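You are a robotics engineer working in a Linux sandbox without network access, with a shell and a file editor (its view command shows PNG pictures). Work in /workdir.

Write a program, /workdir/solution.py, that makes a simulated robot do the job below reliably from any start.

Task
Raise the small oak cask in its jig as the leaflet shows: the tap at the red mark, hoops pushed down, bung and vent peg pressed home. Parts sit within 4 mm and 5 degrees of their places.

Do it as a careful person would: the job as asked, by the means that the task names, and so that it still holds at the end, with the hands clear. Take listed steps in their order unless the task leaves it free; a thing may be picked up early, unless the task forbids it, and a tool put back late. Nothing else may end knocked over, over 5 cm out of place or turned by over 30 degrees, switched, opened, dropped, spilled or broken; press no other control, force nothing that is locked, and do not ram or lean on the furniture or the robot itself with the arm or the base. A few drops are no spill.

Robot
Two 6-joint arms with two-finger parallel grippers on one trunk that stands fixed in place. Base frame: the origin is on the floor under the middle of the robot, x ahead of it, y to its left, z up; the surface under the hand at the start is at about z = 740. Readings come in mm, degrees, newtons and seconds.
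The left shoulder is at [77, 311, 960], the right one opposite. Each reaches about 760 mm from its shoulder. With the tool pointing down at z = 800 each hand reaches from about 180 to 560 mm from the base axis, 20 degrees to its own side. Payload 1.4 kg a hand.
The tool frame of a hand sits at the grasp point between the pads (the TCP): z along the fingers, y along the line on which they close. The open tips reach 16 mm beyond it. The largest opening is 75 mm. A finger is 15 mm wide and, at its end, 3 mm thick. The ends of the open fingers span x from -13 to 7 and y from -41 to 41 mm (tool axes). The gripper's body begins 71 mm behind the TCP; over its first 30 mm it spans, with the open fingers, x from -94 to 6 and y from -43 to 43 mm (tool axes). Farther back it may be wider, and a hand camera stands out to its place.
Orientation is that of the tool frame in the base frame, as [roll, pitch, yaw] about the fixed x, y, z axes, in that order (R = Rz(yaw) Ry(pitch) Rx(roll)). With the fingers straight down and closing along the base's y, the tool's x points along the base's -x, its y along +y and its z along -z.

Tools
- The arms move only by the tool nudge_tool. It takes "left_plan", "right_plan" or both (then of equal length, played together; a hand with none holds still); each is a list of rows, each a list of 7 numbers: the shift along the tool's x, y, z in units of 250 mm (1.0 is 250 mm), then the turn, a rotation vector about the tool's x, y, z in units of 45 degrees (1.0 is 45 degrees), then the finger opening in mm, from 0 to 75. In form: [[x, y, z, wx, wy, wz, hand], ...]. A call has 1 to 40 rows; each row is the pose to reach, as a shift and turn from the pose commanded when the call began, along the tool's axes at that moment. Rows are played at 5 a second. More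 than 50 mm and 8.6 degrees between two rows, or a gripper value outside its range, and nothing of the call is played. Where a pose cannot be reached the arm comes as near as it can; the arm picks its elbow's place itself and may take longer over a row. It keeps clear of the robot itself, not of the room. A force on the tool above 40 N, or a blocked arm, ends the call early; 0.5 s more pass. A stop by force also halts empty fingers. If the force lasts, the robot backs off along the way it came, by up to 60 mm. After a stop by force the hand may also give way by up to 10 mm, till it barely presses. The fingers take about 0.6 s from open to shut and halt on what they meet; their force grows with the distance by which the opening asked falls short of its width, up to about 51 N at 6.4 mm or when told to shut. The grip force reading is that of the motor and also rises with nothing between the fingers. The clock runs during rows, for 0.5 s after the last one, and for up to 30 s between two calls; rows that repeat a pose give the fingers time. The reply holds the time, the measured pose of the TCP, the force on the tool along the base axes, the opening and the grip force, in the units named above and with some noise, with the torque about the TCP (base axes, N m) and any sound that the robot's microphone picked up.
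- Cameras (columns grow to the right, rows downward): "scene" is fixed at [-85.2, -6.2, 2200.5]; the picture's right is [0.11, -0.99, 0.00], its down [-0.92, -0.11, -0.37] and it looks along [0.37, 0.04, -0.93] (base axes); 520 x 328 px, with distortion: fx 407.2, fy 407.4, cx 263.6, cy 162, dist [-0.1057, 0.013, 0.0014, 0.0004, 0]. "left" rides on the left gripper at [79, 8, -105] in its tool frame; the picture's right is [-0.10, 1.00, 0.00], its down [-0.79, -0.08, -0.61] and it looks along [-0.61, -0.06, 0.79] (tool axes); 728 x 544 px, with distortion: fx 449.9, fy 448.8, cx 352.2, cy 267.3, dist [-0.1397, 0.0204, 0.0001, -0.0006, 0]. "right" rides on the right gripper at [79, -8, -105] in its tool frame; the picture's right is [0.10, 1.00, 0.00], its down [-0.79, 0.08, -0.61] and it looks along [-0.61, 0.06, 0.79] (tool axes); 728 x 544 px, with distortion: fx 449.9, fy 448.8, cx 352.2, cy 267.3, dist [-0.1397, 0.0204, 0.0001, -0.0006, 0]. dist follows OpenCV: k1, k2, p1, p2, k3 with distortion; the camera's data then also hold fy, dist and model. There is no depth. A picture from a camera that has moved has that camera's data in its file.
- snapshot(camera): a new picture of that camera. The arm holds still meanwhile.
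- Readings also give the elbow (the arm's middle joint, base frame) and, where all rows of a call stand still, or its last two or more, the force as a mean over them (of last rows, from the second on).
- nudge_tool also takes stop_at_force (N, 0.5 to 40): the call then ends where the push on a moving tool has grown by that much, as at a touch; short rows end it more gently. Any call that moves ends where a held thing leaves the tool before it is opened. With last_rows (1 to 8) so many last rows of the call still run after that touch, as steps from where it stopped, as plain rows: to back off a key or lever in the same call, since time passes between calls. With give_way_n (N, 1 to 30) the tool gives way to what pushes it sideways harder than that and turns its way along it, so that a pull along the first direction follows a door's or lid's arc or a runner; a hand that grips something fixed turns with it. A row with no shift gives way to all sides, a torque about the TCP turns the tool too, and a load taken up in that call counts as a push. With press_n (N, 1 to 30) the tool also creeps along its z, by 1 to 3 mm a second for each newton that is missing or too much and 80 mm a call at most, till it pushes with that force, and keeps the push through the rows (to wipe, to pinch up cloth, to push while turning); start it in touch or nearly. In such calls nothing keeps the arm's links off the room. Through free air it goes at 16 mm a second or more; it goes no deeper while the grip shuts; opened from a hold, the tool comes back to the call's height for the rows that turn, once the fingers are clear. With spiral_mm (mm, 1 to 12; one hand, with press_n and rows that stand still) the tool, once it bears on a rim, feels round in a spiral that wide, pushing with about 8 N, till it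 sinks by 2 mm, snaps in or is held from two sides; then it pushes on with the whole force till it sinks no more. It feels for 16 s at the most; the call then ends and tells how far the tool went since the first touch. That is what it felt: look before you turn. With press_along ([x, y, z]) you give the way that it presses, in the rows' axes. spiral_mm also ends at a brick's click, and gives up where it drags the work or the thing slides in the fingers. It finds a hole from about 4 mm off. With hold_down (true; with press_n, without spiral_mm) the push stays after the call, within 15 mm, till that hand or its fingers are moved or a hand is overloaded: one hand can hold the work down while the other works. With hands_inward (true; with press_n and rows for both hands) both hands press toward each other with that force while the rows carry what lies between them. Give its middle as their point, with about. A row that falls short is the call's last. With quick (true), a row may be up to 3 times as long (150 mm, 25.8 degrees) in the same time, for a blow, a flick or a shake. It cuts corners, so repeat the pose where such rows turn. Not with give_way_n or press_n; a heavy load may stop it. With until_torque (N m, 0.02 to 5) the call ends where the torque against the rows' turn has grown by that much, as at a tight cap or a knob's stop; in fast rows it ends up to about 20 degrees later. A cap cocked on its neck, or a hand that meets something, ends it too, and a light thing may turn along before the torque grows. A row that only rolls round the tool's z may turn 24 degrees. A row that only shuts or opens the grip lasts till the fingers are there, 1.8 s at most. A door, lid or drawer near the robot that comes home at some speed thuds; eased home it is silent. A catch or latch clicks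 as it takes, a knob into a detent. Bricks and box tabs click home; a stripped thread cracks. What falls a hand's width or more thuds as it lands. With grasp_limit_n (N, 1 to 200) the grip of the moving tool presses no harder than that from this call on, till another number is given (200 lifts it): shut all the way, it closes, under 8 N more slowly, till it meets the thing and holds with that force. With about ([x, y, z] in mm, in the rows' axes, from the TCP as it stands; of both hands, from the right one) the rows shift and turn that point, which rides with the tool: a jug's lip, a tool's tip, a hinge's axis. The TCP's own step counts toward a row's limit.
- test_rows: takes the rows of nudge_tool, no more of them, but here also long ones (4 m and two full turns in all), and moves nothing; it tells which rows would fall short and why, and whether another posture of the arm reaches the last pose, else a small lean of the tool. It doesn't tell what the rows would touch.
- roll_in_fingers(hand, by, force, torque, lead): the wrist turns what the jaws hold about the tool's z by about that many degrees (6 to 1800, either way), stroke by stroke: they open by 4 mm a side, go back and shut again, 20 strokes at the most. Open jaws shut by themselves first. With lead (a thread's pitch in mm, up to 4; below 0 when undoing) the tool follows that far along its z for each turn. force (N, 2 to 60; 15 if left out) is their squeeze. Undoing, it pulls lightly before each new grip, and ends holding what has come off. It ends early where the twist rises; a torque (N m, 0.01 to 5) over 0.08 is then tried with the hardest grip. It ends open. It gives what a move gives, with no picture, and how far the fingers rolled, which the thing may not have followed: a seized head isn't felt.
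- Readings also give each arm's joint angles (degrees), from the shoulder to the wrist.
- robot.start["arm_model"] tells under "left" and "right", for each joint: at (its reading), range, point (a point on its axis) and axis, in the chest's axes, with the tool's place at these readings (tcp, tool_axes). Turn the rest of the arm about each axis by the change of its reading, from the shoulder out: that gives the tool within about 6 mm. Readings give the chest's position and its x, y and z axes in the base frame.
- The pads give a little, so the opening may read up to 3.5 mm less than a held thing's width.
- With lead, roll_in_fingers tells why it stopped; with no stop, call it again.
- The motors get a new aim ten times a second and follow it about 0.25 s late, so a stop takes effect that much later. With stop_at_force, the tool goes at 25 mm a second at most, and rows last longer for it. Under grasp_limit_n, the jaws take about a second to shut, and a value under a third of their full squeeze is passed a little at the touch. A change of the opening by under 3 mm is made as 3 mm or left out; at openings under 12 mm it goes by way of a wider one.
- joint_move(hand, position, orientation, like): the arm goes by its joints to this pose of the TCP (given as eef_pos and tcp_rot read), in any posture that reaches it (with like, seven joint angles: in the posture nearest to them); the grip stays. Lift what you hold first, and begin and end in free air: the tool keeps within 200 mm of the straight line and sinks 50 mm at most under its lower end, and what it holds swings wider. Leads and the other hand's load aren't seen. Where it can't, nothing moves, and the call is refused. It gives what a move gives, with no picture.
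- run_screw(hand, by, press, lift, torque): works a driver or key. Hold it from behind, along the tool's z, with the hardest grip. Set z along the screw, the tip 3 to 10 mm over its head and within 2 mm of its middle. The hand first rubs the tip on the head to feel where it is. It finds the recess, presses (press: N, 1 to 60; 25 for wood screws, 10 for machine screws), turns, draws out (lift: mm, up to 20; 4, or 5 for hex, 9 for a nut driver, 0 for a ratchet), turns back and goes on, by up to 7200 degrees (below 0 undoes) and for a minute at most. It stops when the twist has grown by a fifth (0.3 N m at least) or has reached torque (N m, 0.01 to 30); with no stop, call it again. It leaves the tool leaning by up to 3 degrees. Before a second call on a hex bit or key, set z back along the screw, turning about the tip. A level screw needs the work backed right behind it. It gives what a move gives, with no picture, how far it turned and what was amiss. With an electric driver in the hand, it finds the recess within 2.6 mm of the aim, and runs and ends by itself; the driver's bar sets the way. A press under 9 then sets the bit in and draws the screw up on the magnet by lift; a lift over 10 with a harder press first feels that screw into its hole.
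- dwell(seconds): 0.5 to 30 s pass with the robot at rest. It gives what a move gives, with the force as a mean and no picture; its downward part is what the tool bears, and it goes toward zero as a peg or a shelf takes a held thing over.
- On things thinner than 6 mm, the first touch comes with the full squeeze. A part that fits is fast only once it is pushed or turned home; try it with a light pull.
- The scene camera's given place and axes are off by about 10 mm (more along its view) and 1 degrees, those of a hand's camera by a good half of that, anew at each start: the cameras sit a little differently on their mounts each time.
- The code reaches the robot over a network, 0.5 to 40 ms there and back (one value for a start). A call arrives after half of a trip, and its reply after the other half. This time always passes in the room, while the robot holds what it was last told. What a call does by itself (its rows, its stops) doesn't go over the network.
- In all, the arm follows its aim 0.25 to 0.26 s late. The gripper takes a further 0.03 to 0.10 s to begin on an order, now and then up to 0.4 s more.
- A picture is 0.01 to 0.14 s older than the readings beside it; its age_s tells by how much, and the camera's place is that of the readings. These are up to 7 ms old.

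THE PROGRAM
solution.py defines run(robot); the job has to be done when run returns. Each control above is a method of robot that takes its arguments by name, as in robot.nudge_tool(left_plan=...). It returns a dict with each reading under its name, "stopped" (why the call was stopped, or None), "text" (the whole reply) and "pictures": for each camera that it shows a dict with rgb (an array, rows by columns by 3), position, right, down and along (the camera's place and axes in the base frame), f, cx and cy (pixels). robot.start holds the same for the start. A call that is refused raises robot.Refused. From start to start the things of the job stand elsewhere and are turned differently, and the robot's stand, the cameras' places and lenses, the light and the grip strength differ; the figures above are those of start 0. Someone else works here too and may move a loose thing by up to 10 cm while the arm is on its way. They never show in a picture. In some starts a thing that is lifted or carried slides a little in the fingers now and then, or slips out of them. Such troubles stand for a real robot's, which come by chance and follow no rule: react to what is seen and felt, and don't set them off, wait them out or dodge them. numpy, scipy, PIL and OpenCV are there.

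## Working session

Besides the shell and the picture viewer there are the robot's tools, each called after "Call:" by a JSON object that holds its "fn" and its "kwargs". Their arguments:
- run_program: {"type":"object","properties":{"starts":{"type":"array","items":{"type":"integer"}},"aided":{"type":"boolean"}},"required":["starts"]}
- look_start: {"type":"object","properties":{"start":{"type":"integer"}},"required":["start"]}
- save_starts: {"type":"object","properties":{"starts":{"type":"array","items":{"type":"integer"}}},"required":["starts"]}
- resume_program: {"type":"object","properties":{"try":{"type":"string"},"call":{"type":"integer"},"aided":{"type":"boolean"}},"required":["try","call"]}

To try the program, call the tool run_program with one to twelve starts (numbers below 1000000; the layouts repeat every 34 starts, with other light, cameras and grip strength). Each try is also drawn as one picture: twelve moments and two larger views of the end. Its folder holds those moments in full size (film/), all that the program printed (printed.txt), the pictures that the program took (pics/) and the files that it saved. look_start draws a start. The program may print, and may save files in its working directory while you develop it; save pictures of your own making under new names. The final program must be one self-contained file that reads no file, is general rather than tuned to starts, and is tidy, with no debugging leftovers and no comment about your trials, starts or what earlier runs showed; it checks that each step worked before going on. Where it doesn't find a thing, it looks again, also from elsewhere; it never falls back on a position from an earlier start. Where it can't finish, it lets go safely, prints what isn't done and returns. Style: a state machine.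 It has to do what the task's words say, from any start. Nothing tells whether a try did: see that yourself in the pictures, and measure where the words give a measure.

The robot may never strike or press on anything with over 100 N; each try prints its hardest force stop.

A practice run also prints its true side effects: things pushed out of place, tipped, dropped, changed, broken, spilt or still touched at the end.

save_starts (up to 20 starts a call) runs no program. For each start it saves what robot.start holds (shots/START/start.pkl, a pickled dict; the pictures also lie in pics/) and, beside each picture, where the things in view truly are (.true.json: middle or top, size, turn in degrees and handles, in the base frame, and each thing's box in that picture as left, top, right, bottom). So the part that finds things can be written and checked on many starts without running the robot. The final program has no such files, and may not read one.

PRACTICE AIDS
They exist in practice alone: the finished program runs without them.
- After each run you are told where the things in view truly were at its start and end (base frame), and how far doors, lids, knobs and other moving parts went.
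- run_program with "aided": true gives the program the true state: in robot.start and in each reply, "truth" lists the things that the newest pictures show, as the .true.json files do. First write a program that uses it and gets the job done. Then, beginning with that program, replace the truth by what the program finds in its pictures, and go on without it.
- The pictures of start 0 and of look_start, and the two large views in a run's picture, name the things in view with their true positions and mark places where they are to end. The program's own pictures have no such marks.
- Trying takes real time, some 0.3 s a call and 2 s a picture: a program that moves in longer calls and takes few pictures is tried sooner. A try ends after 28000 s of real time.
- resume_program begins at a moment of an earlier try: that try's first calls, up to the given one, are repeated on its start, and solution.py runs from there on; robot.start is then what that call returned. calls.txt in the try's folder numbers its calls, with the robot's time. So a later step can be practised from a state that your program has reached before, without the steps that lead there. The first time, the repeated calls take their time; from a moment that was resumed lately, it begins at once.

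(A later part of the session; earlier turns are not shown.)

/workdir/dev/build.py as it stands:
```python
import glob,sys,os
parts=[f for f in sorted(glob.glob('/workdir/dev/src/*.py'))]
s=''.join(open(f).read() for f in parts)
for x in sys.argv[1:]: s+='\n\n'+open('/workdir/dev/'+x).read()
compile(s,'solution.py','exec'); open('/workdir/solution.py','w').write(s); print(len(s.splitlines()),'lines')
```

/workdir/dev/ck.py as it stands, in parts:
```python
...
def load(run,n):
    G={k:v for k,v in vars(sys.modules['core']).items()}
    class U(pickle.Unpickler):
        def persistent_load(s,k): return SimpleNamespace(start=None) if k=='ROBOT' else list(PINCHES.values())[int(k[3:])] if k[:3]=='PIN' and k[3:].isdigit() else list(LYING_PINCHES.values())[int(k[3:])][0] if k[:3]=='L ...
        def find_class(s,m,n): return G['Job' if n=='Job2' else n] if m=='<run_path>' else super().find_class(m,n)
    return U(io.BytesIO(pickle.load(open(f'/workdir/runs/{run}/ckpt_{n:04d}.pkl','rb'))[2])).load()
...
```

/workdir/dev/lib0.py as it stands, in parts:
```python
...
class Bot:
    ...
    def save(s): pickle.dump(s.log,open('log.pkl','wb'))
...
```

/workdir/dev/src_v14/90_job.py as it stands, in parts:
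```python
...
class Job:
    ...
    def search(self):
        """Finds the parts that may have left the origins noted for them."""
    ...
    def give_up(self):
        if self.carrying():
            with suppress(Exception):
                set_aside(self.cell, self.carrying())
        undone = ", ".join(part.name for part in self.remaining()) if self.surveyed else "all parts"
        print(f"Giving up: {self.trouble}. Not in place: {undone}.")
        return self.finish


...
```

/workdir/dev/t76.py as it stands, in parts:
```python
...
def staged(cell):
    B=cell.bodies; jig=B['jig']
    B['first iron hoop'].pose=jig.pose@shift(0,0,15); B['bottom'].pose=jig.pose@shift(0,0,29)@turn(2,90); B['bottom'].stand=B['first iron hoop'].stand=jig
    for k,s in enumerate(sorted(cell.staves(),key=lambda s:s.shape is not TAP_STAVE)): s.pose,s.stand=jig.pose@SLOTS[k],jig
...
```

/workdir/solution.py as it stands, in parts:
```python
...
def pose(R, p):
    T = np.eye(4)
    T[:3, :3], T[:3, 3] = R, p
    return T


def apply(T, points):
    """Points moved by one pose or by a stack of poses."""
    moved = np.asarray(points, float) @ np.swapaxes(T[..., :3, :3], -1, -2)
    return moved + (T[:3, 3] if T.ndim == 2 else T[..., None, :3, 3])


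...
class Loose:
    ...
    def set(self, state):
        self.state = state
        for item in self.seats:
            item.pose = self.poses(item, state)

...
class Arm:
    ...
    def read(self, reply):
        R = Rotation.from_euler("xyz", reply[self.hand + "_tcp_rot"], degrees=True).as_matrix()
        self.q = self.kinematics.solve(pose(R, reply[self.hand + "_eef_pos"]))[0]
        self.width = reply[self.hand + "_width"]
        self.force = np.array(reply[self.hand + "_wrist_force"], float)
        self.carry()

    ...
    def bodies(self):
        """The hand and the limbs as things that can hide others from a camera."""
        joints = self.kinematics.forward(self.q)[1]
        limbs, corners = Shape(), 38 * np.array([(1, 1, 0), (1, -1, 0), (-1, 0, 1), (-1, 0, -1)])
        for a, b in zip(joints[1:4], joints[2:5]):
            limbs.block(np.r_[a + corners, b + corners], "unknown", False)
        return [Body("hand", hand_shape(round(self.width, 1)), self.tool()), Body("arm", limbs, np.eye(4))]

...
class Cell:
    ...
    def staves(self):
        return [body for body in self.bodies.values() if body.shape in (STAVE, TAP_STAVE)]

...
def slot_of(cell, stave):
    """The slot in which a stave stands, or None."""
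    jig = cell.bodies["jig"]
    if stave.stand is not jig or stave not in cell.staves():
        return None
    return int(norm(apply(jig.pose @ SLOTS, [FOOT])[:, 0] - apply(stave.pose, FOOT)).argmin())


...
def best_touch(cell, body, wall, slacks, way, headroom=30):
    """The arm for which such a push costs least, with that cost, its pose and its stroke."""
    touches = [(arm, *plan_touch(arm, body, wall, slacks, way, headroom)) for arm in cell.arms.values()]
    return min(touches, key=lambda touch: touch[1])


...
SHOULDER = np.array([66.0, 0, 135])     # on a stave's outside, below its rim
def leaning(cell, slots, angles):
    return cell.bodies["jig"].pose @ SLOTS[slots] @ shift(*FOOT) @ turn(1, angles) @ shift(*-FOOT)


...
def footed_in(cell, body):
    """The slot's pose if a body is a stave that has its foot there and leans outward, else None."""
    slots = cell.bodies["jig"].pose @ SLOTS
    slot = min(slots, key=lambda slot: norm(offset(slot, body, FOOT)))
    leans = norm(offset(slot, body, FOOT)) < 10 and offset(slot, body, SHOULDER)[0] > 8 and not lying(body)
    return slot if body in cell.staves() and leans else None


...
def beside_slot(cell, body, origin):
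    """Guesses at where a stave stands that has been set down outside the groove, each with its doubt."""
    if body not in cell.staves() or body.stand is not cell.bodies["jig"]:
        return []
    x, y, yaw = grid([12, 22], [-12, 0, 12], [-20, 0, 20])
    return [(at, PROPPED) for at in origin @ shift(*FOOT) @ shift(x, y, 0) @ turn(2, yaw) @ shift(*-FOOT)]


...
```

```bash
cd /workdir/dev; python build.py; cp ../solution.py final_v14.py; rm -rf src_v14; cp -r src src_v14; awk '{ if (length($0)>m) m=length($0) } END {print m}' ../solution.py; diff final_v13.py final_v14.py
```

```text
3025 lines
134
2358a2359,2361
> SHOULDER = np.array([66.0, 0, 135])     # on a stave's outside, below its rim
> 
> 
2528c2531,2539
< def right_tap_stave(cell, hoop):
---
> def right_stave(cell, stave, wall, way):
>     """Pushes a point on a stave's outside (its own frame) along a way with the fingertips."""
>     arm, cost, tool, stroke = best_touch(cell, stave, apply(stave.pose, wall), (11,), way, 10)
>     if not np.isfinite(cost):
>         raise Trouble(f"the fingertips cannot get at the {stave.name}")
>     brush(cell, stave, arm, tool, stroke, 0.5, min(norm(stroke) + 4, 20))
> 
> 
> def right_tap_stave(cell):
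2531,2534c2542,2550
<     arm, cost, tool, stroke = best_touch(cell, stave, apply(stave.pose, [76, 0, 98]), (11,), -8 * stave.pose[:3, 0], 10)
<     if not np.isfinite(cost):
<         raise Trouble("the fingertips cannot get at the tap stave")
<     brush(cell, hoop, arm, tool, stroke, 0.5, norm(stroke) + 4)
---
>     right_stave(cell, stave, [76, 0, 98], -8 * stave.pose[:3, 0])
> 
> 
> def footed_in(cell, body):
>     """The slot's pose if a body is a stave that has its foot there and leans outward, else None."""
>     slots = cell.bodies["jig"].pose @ SLOTS
>     slot = min(slots, key=lambda slot: norm(offset(slot, body, FOOT)))
>     leans = norm(offset(slot, body, FOOT)) < 10 and offset(slot, body, SHOULDER)[0] > 8 and not lying(body)
>     return slot if body in cell.staves() and leans else None
2553,2556c2569,2570
< def set_head(cell, move):
<     """Dips one edge of the head inside the rim, slides it up to the staves and presses it down level."""
<     arm, anchors = move.arm, crown(cell)
<     target, eyes = hover(cell, move, anchors)
---
> def dip_head(cell, arm, target, eyes, anchors):
>     """Dips one edge of the held head inside the rim, slides it up to the staves and presses it down level."""
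2565a2580,2585
> 
> 
> def set_head(cell, move):
>     arm, anchors = move.arm, crown(cell)
>     target, eyes = hover(cell, move, anchors)
>     dip_head(cell, arm, target, eyes, anchors)
2618a2639,2683
> def pose_head(cell, at):
>     """Gives the head a pose, and the bung and the peg theirs in it."""
>     for name in ("head", "bung", "peg"):
>         cell.bodies[name].pose = at @ shift(0, 0, SEATS[name] - SEATS["head"])
> 
> 
> def head_tipped(cell):
>     """Whether the head is seen to be tipped, with the bung and the peg in it. They get the poses that fit best."""
>     head, plugs = cell.bodies["head"], [cell.bodies["bung"], cell.bodies["peg"]]
>     seat, views, trials = cell.bodies["jig"].pose @ shift(0, 0, SEATS["head"]), [], []
>     marks = np.r_[ring(55, RIM, 8), ring(10, 210, 4)]
>     for elevation in ((20, 36), (45, 70)):
>         with suppress(Trouble):
>             views.append(view_cask(cell, marks, elevation))
>         for at in [seat, *(tipped(seat, azimuth, -4, 1, 14) for azimuth in range(0, 360, 45))] if views else ():
>             pose_head(cell, at)
>             result = refine(cell, views, head, [2, 2, 1.5, 3, 3, 0.01], plugs)
>             trials.append((result.overall + np.mean(result.riders) - 0.15 * (tilt(head.pose) > 6), head.pose))
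>         pose_head(cell, max(trials, key=lambda trial: trial[0], default=(0, seat))[1])
>         if views and tilt(head.pose) < 6:
>             return False
>         trials = []
>     if not views:
>         raise Trouble("no camera can get a view of the head")
>     return True
> 
> 
> def level_head(cell, move):
>     """Lifts the tipped head by the held peg, and sets it in anew."""
>     arm, peg, head, jig = move.arm, move.body, cell.bodies["head"], cell.bodies["jig"]
>     head.pose, peg.stand = peg.pose @ shift(0, 0, SEATS["head"] - SEATS["peg"]), jig
>     target = jig.pose @ shift(0, 0, RIM) @ turn(2, heading((inv(jig.pose) @ head.pose)[:, 0]))
>     arm.take(head)
>     try:
>         with cell.without(peg, cell.bodies["bung"]):
>             arm.ease(raised(arm.tool(), 25), 2.0)
>             anchors = [cell.bodies["second iron hoop"], *cell.staves()]
>             steer(arm, raised(target, 13), within=2.0, tries=2)
>             sight_held(cell, arm, [arm], anchors)
>             dip_head(cell, arm, target, [arm], anchors)
>     finally:
>         pose_head(cell, head.pose)
>         let_go(arm, move.pinch)
> 
> 
2653a2719,2726
> def beside_slot(cell, body, origin):
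>     """Guesses at where a stave stands that has been set down outside the groove, each with its doubt."""
>     if body not in cell.staves() or body.stand is not cell.bodies["jig"]:
>         return []
>     x, y, yaw = grid([12, 22], [-12, 0, 12], [-20, 0, 20])
>     return [(at, PROPPED) for at in origin @ shift(*FOOT) @ shift(x, y, 0) @ turn(2, yaw) @ shift(*-FOOT)]
> 
> 
2727c2800,2801
<         if recognise(cell, views, body, [origin, *earlier], fallen(views, body, *region, 3), origin):
---
>         guesses = fallen(views, body, *region, 3) + beside_slot(cell, body, origin)
>         if recognise(cell, views, body, [origin, *earlier], guesses, origin):
2747c2821,2822
<     survey -> choose -> [arrange | hand_over] -> fetch -> place -> [inspect | push_down | press] -> choose ... -> finish
---
>     survey -> choose -> [arrange | hand_over] -> fetch -> place -> [inspect | press] -> choose ... -> verify -> finish
>     Where a part sits amiss, choose leads to straighten or push_down, and verify to level.
2787c2862
<             return self.finish
---
>             return self.verify
2790a2866,2867
>         if self.move is None and footed_in(cell, parts[0]) is not None and self.arranged < 3:
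>             return self.straighten
2856a2934,2941
>     def straighten(self):
>         """Pushes a stave back into the ring that leans too far out to be taken."""
>         cell, stave = self.cell, self.remaining()[0]
>         slot = footed_in(cell, stave)
>         self.origins[stave], self.arranged = (cell.bodies["jig"], slot), self.arranged + 1
>         right_stave(cell, stave, SHOULDER, (apply(slot, SHOULDER) - apply(stave.pose, SHOULDER)) * [1, 1, 0])
>         return self.search
> 
2863c2948
<             right_tap_stave(cell, hoop)
---
>             right_tap_stave(cell)
2873a2959,2974
> 
>     def verify(self):
>         """Looks whether the head has stayed level under the pressing."""
>         return self.level if head_tipped(self.cell) else self.finish
> 
>     def level(self):
>         """Takes the head by its peg to set it level again."""
>         cell, peg = self.cell, self.cell.bodies["peg"]
>         self.arranged += 1
>         move = self.arranged < PATIENCE and plan_move(cell, peg, entries(cell, peg))
>         if not move:
>             print("Giving up: the head sits tipped in the cask.")
>             return self.finish
>         grasp(cell, move)
>         level_head(cell, move)
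>         return self.verify
```

```bash
cd /workdir/dev; python - <<'E'
p='src/90_job.py'; s=open(p).read()
a='Not in place: {undone}."'; assert s.count(a)==1
open(p,'w').write(s.replace(a,"Not in place: {undone or 'perhaps the head'}.\""))
E
python build.py; cp ../solution.py final_v14.py
cat > t80.py <<'E'
from t76 import *
job=load('057_start135',61); cell=job.cell; staged(cell); jig=cell.bodies['jig']
st=[s for s in cell.staves() if slot_of(cell,s)==4][0]; home=st.pose.copy()
print('guesses',len(beside_slot(cell,st,home)),len(beside_slot(cell,cell.bodies['peg'],home)))
print('upright',footed_in(cell,st),'other',footed_in(cell,cell.bodies['head']))
st.pose,st.stand=leaning(cell,4,16),None; slot=footed_in(cell,st); print('leaning',slot is not None and np.allclose(slot,home,atol=1e-6))
r=best_touch(cell,st,apply(st.pose,SHOULDER),(11,),(apply(slot,SHOULDER)-apply(st.pose,SHOULDER))*[1,1,0],10); print(r[0].hand,r[1],r[3])
E
timeout 60 python t80.py; cmp ../solution.py final_v14.py && echo tidy
python - <<'E'
import ast,re,glob,builtins,importlib.util
s=open('/workdir/solution.py').read(); t=ast.parse(s)
for n in {n.name for n in ast.walk(t) if isinstance(n,(ast.FunctionDef,ast.ClassDef))}:
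    if len(re.findall(r'\b'+n+r'\b',s))<2: print('unused',n)
sp=importlib.util.spec_from_file_location('s','/workdir/solution.py'); m=importlib.util.module_from_spec(sp); sp.loader.exec_module(m)
bound={n.id for n in ast.walk(t) if isinstance(n,ast.Name) and not isinstance(n.ctx,ast.Load)}|{a.arg for a in ast.walk(t) if isinstance(a,ast.arg)}|{n.name for n in ast.walk(t) if isinstance(n,(ast.FunctionDef,ast.ExceptHandler))}|set(vars(m))|set(vars(builtins))
print('undefined',{n.id for n in ast.walk(t) if isinstance(n,ast.Name)}-bound,[l for l in s.splitlines() if re.search(r'\bopen\(|pickle|truth|imwrite|DBG',l)])
from PIL import Image,ImageDraw
S=Image.new('RGB',(1600,800))
for i,k in enumerate((137,138,139,140,142,143,145)):
    im=Image.open(sorted(glob.glob(f'/workdir/runs/066_start{k}/film/*'))[-1]).convert('RGB').crop((200,80,420,300)).resize((400,400),Image.LANCZOS)
    ImageDraw.Draw(im).text((5,5),str(k),fill=(255,255,0)); S.paste(im,(i%4*400,i//4*400))
S.save('/tmp/ends.png')
E
```

```text
3025 lines
guesses 18 0
upright None other None
leaning True
right 4.937740137853369 [-36.09  24.97   0.  ]
tidy
undefined set() []
```

View /tmp/ends.png

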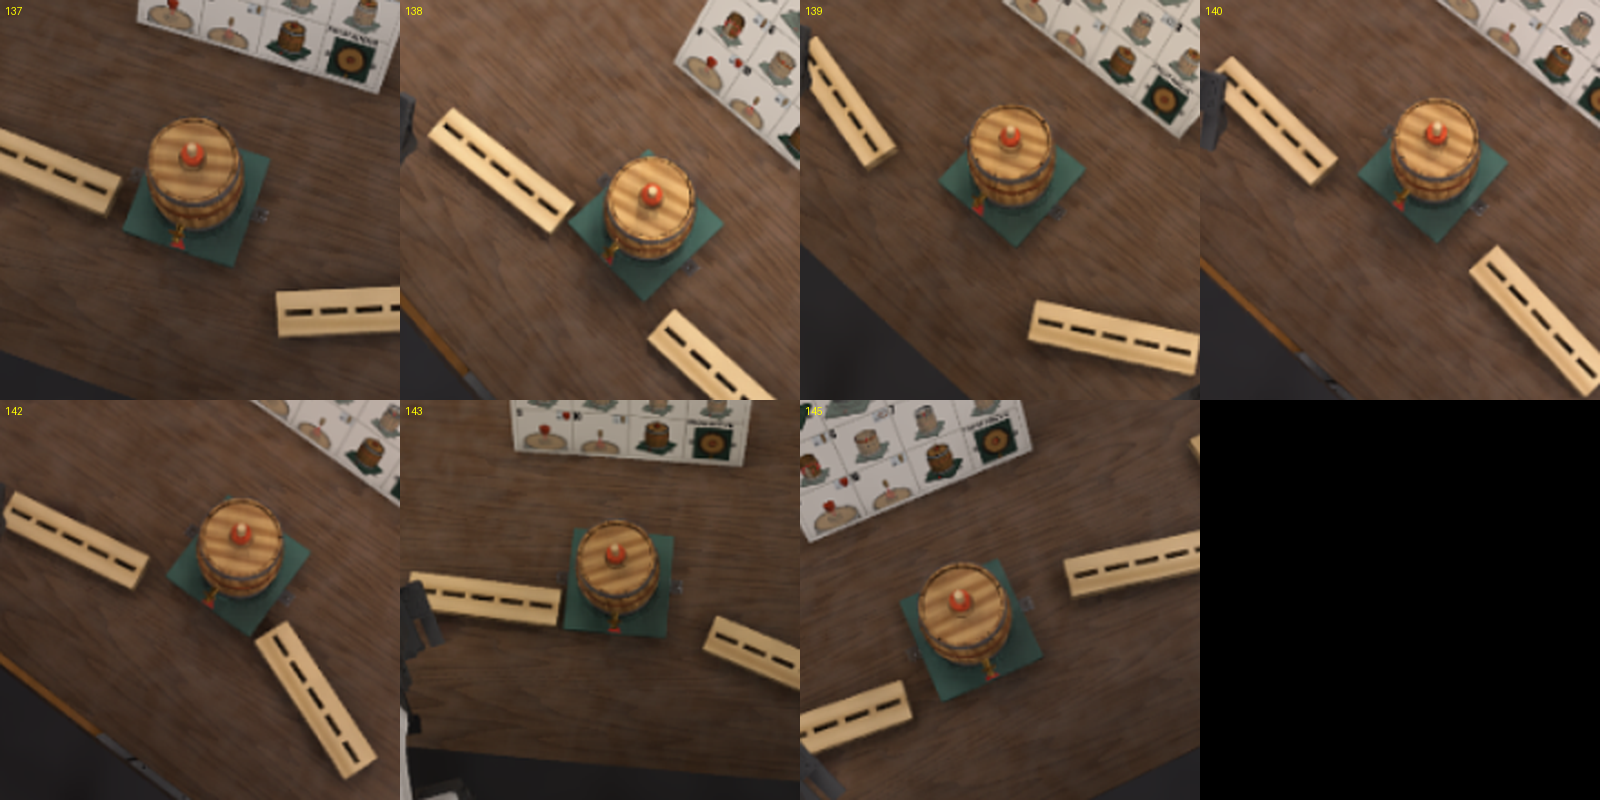

